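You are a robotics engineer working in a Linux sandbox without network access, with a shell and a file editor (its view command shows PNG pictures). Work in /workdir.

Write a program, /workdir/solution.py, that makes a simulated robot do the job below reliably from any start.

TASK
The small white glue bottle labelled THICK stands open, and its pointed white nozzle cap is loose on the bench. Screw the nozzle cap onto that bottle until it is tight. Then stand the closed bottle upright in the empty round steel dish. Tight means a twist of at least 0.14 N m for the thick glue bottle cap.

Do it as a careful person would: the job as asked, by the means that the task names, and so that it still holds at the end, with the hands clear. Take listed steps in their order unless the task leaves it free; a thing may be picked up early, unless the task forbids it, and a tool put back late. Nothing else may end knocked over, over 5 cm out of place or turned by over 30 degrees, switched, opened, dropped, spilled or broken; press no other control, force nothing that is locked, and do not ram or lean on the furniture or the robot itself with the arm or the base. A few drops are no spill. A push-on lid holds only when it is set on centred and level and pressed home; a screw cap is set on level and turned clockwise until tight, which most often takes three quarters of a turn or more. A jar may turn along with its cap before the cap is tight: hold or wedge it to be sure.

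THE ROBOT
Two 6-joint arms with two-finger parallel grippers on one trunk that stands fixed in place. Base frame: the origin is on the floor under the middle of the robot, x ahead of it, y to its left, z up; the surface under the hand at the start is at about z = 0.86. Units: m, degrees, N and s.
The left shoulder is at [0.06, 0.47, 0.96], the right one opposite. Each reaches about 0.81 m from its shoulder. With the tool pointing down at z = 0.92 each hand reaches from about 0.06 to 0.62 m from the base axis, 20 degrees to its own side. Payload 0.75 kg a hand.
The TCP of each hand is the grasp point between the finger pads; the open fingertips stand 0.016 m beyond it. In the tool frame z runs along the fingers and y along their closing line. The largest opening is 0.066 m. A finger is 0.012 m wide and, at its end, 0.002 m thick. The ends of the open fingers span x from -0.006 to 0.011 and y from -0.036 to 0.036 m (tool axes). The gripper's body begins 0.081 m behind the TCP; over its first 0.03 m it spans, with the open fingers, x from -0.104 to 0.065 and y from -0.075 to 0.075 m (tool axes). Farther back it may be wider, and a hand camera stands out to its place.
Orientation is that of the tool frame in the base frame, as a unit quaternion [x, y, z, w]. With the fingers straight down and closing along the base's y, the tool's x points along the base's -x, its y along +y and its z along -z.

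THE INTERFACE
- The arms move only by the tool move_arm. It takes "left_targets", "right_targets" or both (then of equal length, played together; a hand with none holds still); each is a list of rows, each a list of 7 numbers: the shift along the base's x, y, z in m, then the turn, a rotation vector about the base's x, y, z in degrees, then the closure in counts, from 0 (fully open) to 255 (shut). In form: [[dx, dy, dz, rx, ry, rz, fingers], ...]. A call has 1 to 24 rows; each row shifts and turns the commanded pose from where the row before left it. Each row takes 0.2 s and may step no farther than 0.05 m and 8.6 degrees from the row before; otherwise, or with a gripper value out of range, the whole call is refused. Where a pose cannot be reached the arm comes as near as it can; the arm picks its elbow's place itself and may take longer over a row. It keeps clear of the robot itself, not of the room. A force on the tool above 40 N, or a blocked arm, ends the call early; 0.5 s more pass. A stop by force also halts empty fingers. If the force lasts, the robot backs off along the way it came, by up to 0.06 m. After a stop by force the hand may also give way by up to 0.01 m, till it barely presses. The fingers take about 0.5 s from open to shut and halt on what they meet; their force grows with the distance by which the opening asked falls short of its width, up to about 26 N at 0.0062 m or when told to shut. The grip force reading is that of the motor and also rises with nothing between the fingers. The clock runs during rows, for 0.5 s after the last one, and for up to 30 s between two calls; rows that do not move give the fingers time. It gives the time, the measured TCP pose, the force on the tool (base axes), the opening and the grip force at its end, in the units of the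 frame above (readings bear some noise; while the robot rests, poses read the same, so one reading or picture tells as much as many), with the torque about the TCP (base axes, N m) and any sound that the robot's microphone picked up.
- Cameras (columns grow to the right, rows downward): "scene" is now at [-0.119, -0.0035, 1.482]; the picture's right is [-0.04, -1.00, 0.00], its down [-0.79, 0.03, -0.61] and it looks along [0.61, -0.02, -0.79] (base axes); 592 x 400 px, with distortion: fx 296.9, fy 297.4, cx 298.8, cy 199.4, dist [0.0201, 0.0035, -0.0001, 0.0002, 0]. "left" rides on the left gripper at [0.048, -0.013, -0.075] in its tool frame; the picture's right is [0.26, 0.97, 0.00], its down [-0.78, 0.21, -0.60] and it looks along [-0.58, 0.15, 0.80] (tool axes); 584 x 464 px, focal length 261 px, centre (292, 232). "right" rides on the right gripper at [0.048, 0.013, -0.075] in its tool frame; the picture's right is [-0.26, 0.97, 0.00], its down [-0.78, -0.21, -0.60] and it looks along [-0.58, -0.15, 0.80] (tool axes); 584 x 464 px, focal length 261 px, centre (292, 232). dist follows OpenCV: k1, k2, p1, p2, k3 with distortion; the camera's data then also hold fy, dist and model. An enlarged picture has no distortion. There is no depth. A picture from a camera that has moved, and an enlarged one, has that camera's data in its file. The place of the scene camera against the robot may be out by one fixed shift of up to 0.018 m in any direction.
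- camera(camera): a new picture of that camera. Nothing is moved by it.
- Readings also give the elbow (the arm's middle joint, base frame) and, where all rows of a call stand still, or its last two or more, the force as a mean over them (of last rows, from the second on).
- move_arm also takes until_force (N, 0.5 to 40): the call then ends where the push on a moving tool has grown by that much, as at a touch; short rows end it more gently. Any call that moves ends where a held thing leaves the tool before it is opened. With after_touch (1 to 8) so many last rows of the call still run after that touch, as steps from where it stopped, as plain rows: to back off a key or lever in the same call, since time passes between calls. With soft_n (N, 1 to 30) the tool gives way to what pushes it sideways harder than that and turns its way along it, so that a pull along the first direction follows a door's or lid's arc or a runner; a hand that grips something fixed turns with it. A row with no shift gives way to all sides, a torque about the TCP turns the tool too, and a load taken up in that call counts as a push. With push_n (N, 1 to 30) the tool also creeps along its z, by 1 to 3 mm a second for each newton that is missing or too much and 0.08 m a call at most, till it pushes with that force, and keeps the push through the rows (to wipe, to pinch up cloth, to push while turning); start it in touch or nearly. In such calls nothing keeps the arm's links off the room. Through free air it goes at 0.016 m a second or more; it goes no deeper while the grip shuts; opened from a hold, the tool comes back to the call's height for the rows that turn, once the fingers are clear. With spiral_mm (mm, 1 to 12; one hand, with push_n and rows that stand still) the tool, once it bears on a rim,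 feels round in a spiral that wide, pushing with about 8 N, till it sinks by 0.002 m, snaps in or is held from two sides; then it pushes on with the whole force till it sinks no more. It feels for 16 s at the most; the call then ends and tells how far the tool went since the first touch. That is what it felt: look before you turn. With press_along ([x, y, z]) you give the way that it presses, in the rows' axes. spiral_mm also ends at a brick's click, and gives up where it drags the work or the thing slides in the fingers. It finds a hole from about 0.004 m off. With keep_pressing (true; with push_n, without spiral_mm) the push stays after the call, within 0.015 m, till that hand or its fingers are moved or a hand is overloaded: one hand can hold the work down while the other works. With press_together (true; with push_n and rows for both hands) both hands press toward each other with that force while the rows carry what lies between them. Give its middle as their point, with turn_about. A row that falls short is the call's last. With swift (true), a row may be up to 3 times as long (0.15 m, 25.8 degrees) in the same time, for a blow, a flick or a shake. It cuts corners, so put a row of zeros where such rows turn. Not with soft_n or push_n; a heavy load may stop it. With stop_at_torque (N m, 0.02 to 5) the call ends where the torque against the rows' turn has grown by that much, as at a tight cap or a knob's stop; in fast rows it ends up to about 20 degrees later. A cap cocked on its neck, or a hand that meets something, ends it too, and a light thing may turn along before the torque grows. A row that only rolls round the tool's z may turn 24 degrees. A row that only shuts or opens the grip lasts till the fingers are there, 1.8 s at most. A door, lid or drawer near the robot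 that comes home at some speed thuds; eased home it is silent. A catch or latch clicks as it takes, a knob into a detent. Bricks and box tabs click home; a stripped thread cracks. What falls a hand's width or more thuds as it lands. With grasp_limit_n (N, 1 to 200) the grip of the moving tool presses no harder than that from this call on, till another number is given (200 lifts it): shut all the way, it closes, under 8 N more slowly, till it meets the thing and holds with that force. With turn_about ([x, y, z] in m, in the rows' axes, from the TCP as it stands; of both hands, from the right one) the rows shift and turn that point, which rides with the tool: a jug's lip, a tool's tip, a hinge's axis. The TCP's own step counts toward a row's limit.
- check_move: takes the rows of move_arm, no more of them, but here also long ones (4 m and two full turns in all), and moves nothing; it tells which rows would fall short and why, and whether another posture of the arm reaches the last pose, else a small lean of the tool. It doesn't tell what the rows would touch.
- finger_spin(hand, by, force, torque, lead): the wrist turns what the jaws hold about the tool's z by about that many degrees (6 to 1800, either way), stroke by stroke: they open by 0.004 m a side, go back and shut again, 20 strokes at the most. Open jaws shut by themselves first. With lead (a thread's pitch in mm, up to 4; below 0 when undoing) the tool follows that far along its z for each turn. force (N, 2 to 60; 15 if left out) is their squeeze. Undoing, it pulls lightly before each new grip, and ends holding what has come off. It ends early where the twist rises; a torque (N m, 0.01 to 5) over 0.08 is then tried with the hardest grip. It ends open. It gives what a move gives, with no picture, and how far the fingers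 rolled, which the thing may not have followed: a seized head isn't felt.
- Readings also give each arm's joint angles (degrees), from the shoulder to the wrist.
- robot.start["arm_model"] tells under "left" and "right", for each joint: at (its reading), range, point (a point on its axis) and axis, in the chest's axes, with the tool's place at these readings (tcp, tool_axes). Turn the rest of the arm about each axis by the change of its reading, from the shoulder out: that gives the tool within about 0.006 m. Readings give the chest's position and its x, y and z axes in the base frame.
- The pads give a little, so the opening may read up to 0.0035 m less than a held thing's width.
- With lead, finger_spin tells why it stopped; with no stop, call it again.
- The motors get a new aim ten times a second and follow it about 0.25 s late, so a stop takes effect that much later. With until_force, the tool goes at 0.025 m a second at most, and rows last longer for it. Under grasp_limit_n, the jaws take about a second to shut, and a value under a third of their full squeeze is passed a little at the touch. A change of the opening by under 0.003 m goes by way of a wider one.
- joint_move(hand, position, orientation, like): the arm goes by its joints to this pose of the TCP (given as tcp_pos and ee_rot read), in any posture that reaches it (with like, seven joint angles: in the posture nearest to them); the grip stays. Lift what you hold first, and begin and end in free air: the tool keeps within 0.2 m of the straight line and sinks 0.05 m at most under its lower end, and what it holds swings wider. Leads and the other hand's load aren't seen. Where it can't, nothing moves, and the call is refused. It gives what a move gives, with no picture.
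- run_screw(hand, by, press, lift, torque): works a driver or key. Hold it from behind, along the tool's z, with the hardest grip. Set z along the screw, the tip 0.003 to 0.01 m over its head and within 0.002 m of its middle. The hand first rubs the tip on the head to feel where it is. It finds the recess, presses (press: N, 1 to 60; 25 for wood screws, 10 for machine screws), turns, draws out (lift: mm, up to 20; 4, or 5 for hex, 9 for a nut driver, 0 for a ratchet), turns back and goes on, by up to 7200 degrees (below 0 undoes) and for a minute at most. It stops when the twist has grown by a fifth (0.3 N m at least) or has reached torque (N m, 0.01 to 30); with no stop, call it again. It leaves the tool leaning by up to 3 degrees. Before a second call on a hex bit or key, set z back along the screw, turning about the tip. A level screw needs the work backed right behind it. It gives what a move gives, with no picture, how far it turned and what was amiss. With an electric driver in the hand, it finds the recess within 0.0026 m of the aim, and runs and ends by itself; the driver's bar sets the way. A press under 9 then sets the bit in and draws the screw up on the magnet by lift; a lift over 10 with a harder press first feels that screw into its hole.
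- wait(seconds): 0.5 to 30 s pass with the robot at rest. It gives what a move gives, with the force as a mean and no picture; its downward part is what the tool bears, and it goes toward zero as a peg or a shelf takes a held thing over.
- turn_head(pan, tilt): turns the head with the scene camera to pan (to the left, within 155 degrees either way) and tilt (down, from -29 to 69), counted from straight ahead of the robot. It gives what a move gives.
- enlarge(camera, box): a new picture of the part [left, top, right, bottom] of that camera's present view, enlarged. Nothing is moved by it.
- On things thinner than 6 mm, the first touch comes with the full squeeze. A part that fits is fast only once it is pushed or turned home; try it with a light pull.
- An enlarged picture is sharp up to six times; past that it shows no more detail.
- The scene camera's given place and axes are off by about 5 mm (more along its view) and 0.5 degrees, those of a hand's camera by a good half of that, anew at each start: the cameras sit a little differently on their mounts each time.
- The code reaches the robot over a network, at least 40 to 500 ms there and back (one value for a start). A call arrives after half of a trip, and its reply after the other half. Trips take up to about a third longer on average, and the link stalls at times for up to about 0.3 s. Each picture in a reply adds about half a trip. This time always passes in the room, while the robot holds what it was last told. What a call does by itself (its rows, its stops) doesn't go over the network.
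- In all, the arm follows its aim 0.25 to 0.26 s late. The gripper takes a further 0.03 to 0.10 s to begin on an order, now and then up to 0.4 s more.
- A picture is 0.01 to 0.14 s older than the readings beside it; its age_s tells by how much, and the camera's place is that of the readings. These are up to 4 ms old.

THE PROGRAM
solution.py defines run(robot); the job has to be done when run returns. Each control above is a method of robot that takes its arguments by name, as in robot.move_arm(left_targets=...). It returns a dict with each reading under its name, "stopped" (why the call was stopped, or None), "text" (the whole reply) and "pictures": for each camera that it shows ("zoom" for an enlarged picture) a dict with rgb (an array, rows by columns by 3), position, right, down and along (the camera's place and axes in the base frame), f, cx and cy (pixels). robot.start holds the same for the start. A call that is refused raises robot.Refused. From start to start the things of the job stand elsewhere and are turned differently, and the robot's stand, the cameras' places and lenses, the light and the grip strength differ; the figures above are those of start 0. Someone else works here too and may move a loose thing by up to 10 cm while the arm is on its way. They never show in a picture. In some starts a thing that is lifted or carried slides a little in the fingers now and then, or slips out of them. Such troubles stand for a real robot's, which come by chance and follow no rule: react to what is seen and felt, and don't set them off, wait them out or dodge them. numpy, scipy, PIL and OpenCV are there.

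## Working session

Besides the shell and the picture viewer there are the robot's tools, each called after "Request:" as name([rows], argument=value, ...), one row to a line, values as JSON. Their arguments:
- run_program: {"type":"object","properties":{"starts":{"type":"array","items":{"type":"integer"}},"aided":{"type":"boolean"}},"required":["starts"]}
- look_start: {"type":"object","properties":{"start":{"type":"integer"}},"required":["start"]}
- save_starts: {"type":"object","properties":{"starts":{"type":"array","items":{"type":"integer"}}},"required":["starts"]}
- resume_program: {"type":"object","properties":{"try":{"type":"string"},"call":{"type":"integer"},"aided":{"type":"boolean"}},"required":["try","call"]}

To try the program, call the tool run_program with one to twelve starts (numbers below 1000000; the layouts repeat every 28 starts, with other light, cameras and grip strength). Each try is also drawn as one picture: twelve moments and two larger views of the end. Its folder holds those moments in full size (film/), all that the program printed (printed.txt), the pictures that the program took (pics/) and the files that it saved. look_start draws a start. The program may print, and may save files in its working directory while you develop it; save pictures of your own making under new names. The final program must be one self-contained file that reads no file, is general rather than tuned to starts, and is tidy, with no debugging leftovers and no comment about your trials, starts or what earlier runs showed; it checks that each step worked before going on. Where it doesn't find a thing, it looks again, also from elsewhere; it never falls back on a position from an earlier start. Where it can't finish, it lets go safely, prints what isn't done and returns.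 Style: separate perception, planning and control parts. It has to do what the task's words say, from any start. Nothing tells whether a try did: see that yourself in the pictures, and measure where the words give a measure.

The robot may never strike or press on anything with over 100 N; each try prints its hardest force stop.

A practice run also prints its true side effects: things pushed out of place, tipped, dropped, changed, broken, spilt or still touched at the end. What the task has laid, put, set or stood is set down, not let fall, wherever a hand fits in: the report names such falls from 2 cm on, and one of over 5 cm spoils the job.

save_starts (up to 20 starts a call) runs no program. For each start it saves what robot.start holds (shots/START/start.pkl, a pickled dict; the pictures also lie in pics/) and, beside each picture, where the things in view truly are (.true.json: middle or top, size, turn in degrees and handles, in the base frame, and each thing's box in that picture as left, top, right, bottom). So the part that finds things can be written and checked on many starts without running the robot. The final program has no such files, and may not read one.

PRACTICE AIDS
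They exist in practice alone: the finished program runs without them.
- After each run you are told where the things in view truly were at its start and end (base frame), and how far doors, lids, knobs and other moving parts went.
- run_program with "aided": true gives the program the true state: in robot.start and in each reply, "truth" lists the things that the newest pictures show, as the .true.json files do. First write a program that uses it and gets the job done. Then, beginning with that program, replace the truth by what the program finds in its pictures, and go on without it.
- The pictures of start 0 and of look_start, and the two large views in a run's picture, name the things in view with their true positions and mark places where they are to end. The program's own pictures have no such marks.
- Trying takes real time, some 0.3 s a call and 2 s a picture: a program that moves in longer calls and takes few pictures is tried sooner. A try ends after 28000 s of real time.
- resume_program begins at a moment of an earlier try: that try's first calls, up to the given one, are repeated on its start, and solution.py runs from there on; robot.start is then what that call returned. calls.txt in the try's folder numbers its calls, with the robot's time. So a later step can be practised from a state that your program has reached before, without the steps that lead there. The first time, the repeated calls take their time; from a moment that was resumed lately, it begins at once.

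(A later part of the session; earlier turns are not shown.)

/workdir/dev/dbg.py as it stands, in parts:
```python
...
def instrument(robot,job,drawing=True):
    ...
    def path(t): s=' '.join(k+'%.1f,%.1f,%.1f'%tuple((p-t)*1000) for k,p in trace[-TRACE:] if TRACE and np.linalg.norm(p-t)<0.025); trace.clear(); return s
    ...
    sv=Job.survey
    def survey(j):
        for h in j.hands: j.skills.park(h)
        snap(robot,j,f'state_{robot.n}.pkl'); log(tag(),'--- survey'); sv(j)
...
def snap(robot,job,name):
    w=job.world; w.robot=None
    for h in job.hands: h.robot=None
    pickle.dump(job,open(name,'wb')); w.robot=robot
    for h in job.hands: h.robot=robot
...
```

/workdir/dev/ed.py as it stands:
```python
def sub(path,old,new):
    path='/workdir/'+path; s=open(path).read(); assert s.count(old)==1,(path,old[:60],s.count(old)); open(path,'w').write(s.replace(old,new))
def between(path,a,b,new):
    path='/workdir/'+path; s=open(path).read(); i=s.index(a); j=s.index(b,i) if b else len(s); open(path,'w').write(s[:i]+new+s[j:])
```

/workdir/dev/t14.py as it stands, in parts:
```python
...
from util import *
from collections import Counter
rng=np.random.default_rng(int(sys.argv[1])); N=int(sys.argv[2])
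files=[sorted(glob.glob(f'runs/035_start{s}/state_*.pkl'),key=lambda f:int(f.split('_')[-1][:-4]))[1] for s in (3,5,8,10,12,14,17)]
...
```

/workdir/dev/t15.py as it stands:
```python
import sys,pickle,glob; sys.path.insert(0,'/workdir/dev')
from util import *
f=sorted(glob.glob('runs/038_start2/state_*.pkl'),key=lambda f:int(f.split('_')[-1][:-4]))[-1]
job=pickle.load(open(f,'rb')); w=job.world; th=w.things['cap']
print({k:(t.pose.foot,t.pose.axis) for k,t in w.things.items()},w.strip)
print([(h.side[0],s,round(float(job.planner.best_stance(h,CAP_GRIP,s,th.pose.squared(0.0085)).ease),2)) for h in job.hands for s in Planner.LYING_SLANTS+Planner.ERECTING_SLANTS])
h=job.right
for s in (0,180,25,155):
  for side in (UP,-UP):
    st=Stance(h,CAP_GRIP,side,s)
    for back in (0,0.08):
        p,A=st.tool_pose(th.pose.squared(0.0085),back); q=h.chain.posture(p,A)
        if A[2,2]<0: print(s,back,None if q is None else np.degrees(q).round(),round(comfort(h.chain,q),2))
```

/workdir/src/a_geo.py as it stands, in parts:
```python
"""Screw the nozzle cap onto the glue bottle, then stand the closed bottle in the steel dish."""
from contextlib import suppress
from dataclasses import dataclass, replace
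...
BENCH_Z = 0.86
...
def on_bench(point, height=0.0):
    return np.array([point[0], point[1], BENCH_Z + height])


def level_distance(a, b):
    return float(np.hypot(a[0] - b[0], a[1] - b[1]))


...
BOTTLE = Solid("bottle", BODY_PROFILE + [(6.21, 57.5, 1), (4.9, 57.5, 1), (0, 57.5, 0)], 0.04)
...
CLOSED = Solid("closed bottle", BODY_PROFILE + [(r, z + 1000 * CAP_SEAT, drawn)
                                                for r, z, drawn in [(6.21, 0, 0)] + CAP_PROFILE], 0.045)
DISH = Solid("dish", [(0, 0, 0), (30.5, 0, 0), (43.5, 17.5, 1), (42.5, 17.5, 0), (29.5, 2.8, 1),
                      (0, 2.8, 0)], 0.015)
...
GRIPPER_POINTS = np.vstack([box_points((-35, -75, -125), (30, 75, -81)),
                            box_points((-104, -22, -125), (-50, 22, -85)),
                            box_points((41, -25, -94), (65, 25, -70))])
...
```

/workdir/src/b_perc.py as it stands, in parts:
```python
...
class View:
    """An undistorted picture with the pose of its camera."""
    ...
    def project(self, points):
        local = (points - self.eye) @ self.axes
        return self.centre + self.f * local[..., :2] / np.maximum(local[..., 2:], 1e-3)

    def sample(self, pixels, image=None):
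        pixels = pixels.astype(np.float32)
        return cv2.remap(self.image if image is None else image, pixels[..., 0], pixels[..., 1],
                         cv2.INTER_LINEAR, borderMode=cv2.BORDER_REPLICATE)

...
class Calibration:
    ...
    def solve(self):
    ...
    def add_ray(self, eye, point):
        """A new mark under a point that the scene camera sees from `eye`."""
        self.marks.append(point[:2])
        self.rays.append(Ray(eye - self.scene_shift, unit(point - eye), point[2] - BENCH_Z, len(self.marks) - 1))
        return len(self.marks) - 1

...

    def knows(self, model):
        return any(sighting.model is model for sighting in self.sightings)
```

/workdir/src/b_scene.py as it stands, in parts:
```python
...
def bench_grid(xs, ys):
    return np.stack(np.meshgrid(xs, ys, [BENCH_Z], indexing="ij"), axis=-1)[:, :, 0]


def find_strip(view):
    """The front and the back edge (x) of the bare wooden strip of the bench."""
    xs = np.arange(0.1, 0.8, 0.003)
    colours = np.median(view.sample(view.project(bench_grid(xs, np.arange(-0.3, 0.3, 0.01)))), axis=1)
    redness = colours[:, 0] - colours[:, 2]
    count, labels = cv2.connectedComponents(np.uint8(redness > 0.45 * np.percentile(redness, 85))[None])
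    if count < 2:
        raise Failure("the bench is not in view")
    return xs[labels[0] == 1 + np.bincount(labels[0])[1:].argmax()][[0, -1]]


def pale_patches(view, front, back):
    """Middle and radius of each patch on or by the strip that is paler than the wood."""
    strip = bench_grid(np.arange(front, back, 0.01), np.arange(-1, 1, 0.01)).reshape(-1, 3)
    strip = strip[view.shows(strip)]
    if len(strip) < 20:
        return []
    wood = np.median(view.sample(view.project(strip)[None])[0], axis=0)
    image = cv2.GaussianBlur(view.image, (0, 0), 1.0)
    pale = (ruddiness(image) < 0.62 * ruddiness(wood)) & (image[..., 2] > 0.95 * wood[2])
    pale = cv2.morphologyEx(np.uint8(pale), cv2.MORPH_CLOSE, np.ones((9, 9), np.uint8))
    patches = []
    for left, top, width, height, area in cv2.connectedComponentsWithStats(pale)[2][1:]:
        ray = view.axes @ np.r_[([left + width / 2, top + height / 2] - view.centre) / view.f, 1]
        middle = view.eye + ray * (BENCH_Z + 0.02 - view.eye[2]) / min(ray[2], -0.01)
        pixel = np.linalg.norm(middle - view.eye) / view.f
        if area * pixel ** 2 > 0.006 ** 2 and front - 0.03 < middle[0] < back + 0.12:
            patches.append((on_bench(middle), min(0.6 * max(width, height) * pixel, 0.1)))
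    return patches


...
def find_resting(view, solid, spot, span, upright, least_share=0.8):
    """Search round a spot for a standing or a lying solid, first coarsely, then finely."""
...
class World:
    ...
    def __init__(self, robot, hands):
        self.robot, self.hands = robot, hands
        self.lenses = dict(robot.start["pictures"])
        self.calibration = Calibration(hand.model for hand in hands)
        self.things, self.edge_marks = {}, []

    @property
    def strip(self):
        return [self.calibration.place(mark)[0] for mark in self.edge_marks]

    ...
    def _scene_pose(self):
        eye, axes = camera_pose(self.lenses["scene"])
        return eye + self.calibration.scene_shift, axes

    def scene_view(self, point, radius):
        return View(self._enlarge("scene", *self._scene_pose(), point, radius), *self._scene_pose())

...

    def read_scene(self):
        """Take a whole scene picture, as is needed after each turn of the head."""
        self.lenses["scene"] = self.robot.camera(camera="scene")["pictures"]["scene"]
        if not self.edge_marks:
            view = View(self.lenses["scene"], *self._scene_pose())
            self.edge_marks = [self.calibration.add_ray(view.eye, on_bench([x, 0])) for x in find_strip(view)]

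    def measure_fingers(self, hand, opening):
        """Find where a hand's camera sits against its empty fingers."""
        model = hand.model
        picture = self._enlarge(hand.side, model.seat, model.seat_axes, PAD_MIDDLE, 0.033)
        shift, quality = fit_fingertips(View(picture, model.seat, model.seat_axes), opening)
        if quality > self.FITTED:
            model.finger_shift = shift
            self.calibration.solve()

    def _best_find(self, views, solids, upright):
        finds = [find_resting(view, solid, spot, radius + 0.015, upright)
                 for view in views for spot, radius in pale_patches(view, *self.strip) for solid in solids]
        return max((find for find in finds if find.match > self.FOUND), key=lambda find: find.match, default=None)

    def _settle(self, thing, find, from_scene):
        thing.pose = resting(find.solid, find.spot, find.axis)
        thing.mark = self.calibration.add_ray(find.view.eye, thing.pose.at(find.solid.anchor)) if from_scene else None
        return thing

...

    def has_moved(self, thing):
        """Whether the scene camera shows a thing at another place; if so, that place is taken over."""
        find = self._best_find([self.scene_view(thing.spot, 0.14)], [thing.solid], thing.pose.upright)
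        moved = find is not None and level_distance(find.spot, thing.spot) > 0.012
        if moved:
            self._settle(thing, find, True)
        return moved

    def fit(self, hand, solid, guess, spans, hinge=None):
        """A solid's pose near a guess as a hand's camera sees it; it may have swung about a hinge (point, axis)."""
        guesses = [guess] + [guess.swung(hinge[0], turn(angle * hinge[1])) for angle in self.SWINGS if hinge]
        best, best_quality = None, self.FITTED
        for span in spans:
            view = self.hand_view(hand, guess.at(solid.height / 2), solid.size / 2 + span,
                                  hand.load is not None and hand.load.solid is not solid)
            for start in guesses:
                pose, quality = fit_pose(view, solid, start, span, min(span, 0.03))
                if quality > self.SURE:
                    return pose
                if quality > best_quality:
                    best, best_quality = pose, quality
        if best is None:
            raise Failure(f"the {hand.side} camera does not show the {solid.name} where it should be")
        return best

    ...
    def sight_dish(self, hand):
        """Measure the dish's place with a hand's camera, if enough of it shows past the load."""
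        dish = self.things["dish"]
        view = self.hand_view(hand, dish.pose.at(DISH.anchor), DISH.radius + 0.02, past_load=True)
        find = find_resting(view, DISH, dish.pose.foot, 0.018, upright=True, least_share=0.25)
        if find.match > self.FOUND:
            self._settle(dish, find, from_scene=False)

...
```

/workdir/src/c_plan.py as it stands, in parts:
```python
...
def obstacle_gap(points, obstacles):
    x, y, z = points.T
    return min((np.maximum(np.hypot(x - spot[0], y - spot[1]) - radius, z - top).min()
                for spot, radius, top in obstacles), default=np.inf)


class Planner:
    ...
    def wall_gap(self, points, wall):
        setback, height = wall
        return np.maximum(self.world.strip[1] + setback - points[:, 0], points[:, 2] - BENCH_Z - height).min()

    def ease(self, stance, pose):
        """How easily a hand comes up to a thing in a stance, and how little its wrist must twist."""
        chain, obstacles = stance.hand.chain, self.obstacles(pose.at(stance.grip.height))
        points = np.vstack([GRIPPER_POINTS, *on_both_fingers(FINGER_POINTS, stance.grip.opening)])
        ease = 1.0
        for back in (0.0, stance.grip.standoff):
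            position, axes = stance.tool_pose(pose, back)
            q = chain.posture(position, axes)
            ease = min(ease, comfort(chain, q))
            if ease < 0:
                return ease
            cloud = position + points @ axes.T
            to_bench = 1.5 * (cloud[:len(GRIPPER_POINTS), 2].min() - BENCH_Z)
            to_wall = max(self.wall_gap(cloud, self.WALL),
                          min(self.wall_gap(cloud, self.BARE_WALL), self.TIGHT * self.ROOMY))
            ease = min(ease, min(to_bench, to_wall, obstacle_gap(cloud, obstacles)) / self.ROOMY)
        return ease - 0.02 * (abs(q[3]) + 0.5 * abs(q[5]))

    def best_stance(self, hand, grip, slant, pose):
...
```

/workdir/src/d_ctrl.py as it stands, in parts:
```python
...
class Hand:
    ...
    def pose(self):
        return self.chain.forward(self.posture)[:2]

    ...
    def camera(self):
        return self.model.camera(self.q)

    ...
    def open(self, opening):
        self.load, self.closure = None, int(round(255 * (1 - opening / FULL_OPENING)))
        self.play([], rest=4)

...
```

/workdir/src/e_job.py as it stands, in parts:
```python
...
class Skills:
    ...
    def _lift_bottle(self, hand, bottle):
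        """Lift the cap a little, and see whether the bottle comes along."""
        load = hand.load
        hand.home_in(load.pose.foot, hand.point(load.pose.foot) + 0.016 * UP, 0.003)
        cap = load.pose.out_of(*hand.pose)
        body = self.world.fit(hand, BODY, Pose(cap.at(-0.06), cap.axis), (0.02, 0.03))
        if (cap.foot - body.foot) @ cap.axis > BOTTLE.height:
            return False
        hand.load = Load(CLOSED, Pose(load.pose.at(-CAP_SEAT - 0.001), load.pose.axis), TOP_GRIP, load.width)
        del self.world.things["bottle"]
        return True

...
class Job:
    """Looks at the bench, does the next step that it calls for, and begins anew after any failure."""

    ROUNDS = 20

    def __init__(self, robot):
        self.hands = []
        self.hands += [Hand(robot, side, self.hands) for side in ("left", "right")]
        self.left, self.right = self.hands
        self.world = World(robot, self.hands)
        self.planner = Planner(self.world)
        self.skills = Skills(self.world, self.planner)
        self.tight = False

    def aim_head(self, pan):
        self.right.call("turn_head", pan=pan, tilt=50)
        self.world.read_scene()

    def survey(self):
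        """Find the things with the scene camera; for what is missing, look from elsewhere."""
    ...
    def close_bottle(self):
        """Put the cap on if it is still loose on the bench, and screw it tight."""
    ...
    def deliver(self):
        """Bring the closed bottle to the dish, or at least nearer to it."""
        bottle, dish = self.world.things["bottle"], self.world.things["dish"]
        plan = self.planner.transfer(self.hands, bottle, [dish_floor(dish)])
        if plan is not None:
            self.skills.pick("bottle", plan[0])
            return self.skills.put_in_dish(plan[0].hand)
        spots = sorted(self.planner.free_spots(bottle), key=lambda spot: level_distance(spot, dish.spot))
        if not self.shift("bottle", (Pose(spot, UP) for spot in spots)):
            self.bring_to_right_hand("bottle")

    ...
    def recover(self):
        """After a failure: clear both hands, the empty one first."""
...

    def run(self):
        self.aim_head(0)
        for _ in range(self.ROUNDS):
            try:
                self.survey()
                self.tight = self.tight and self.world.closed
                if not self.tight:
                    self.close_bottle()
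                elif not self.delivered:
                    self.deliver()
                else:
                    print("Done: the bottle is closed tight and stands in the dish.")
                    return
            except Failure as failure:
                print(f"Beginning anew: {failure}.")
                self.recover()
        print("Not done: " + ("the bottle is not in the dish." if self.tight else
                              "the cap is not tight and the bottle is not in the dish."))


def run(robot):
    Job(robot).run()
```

```bash
cd /workdir; cat > /tmp/e5.py <<'E'
import sys; sys.path.insert(0,'/workdir/dev')
from ed import *
A,P,B,C,D,E='src/a_geo.py','src/b_perc.py','src/b_scene.py','src/c_plan.py','src/d_ctrl.py','src/e_job.py'
between(B,'    def _best_find','    def _settle','''    def _best_find(self, views, solids, upright):
        """The best match on the strip for one of some solids; the bottle is likelier to be as it last was."""
        front, back = self.strip
        finds = [find_resting(view, solid, spot, radius + 0.015, upright)
                 for view in views for spot, radius in pale_patches(view, front, back) for solid in solids]
        finds = [find for find in finds if find.match > self.FOUND and front - 0.02 < find.spot[0] < back + 0.04]
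        return max(finds, key=lambda find: find.match + 0.08 * (find.solid is self.last_bottle), default=None)

''')
sub(B,'''        self.things, self.edge_marks = {}, []
''','''        self.things, self.edge_marks, self.last_bottle = {}, [], BOTTLE
''')
between(B,'    def has_moved','    def fit(self','''    def has_moved(self, thing):
        """Whether the scene camera shows a thing at another place; if so, that place is taken over.
        If the thing is hidden, its place is unconfirmed and must not calibrate the scene camera."""
        find = self._best_find([self.scene_view(thing.spot, 0.14)], [thing.solid], thing.pose.upright)
        moved = find is not None and level_distance(find.spot, thing.spot) > 0.012
        if moved:
            self._settle(thing, find, from_scene=True)
        elif find is None:
            thing.mark = None
        return moved

''')
sub(B,'''DISH.radius + 0.02, past_load=True)
        find = find_resting(view, DISH, dish.pose.foot, 0.018,''','''DISH.radius + 0.03, past_load=True)
        find = find_resting(view, DISH, dish.pose.foot, 0.035,''')
sub(P,'''    def knows(self, model):''','''    def untie_scene(self):
        """Drop what ties the scene camera to the arms, so that it is calibrated anew."""
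        sighted = {sighting.mark for sighting in self.sightings}
        self.rays = [ray for ray in self.rays if ray.mark not in sighted]
        self.solve()

    def knows(self, model):''')
sub(E,'''        del self.world.things["bottle"]
        return True''','''        self.world.last_bottle = CLOSED
        del self.world.things["bottle"]
        return True''')
between(E,'    def run(self):','def run(robot)','''    def advance(self):
        """Look at the bench and do the next step; tells whether the job was found done."""
        self.survey()
        self.tight = self.tight and self.world.closed
        if not self.tight:
            self.close_bottle()
        elif not self.delivered:
            self.deliver()
        else:
            return True
        return False

    def run(self):
        self.aim_head(0)
        failures = Counter()
        for _ in range(self.ROUNDS):
            try:
                if self.advance():
                    print("Done: the bottle is closed tight and stands in the dish.")
                    return
            except Failure as failure:
                print(f"Beginning anew: {failure}.")
                self.recover()
                failures[str(failure)] += 1
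                if failures[str(failure)] == 2:
                    self.world.calibration.untie_scene()
                if failures[str(failure)] == self.REPEATS:
                    break
        print("Not done: " + ("the bottle is not in the dish." if self.tight else
                              "the cap is not tight and the bottle is not in the dish."))


''')
sub(E,'    ROUNDS = 20\n','    ROUNDS, REPEATS = 24, 6\n')
sub(A,'from contextlib','from collections import Counter\nfrom contextlib')
sub(C,'''            to_bench = 1.5 * (cloud[:len(GRIPPER_POINTS), 2].min() - BENCH_Z)
            to_wall = max(self.wall_gap(cloud, self.WALL),
                          min(self.wall_gap(cloud, self.BARE_WALL), self.TIGHT * self.ROOMY))
            ease = min(ease, min(to_bench, to_wall, obstacle_gap(cloud, obstacles)) / self.ROOMY)
''','''            to_bench = 1.5 * (cloud[:len(GRIPPER_POINTS), 2].min() - BENCH_Z)
            to_things = obstacle_gap(cloud, obstacles)
            generous = min(self.wall_gap(cloud, self.WALL), to_things)
            bare = min(self.wall_gap(cloud, self.BARE_WALL), to_things + 0.006, self.TIGHT * self.ROOMY)
            ease = min(ease, min(to_bench, max(generous, bare)) / self.ROOMY)
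''')
E
python3 /tmp/e5.py && python3 dev/build.py && python3 dev/t15.py | head -2 | cut -c1-700; grep -c "" runs/03[58]_*/log.txt | head -0; grep -h -A1 "travel" runs/03[58]_*/log.txt | grep "_best_find" | awk '{print $4,$5,($6=="None"||$7=="None")?"None":"ok"}' | sed 's/closed bottle/closed/' | sort | uniq -c
```

```text
{'dish': (array([ 0.4 , -0.03,  0.86]), array([0., 0., 1.])), 'bottle': (array([ 0.41, -0.24,  0.86]), array([0., 0., 1.])), 'cap': (array([ 0.42, -0.1 ,  0.87]), array([0.99, 0.1 , 0.  ]))} [np.float64(0.25701716661409807), np.float64(0.5359883119240069)]
[('l', 0, -1.0), ('l', 180, -1.0), ('l', -25, -1.0), ('l', 205, -1.0), ('l', 25, -1.0), ('l', 155, -1.0), ('l', -45, -1.0), ('l', 225, -1.0), ('l', 45, -1.0), ('l', 40, -1.0), ('l', 50, -1.0), ('l', 135, -1.0), ('l', 130, -1.0), ('l', 140, -1.0), ('r', 0, 0.34), ('r', 180, 0.33), ('r', -25, 0.33), ('r', 205, 0.32), ('r', 25, -1.0), ('r', 155, -1.0), ('r', -45, 0.16), ('r', 225, 0.03), ('r', 45, -1.0), ('r', 40, -1.0), ('r', 50, -1.0), ('r', 135, -1.0), ('r', 130, -1.0), ('r', 140, -1.0)]
      3 bottle up=False None
      5 bottle up=False ok
    123 bottle up=True None
     25 bottle up=True ok
      1 cap up=False None
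      1 cap up=True None
     29 cap up=True ok
      5 closed None
     29 closed ok
```

```bash
cd /workdir; cat > /tmp/e6.py <<'E'
import sys; sys.path.insert(0,'/workdir/dev')
from ed import *
A,P,B,C,D,E='src/a_geo.py','src/b_perc.py','src/b_scene.py','src/c_plan.py','src/d_ctrl.py','src/e_job.py'
between(B,'def find_strip','def pale_patches','''def find_strip(view):
    """The front and the back edge (x) of the bare wooden strip of the bench, or None."""
    xs = np.arange(0.1, 0.8, 0.003)
    colours = np.median(view.sample(view.project(bench_grid(xs, np.arange(-0.3, 0.3, 0.01)))), axis=1)
    redness = colours[:, 0] - colours[:, 2]
    count, labels = cv2.connectedComponents(np.uint8(redness > 0.45 * np.percentile(redness, 85))[None])
    widest = max((xs[labels[0] == label] for label in range(1, count)), key=len, default=xs[:1])
    return (widest[0], widest[-1]) if widest[-1] - widest[0] > 0.18 else None


''')
between(B,'    def read_scene','    def measure_fingers','''    def find_bench(self):
        """Take a whole scene picture, as is needed after a turn of the head; tells whether it shows the strip."""
        self.lenses["scene"] = self.robot.camera(camera="scene")["pictures"]["scene"]
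        view = View(self.lenses["scene"], *self._scene_pose())
        self.edge_marks = [self.calibration.add_ray(view.eye, on_bench([x, 0])) for x in find_strip(view) or ()]
        return bool(self.edge_marks)

''')
between(E,'    def aim_head','    def survey','''    def face_bench(self):
        """Turn the head till the scene camera shows the bench."""
        for pan, tilt in ((0, 50), (0, 42), (15, 58), (-15, 58)):
            self.robot.turn_head(pan=pan, tilt=tilt)
            if self.world.find_bench():
                return True
        return False

''')
sub(E,'''        self.hands = []
        self.hands += [''','''        self.robot, self.hands = robot, []
        self.hands += [''')
sub(E,'''        self.aim_head(0)
        failures = Counter()
        for _ in range(self.ROUNDS):
''','''        failures = Counter()
        for _ in range(self.ROUNDS if self.face_bench() else 0):
''')
sub('dev/dbg.py',"w=job.world; w.robot=None","w=job.world; w.robot=job.robot=None")
sub('dev/dbg.py',"pickle.dump(job,open(name,'wb')); w.robot=robot","pickle.dump(job,open(name,'wb')); w.robot=job.robot=robot")
E
python3 /tmp/e6.py && python3 dev/build.py && cp dev/full.py solution.py; cp -r src bak/src_06
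```

```text
(no output)
```

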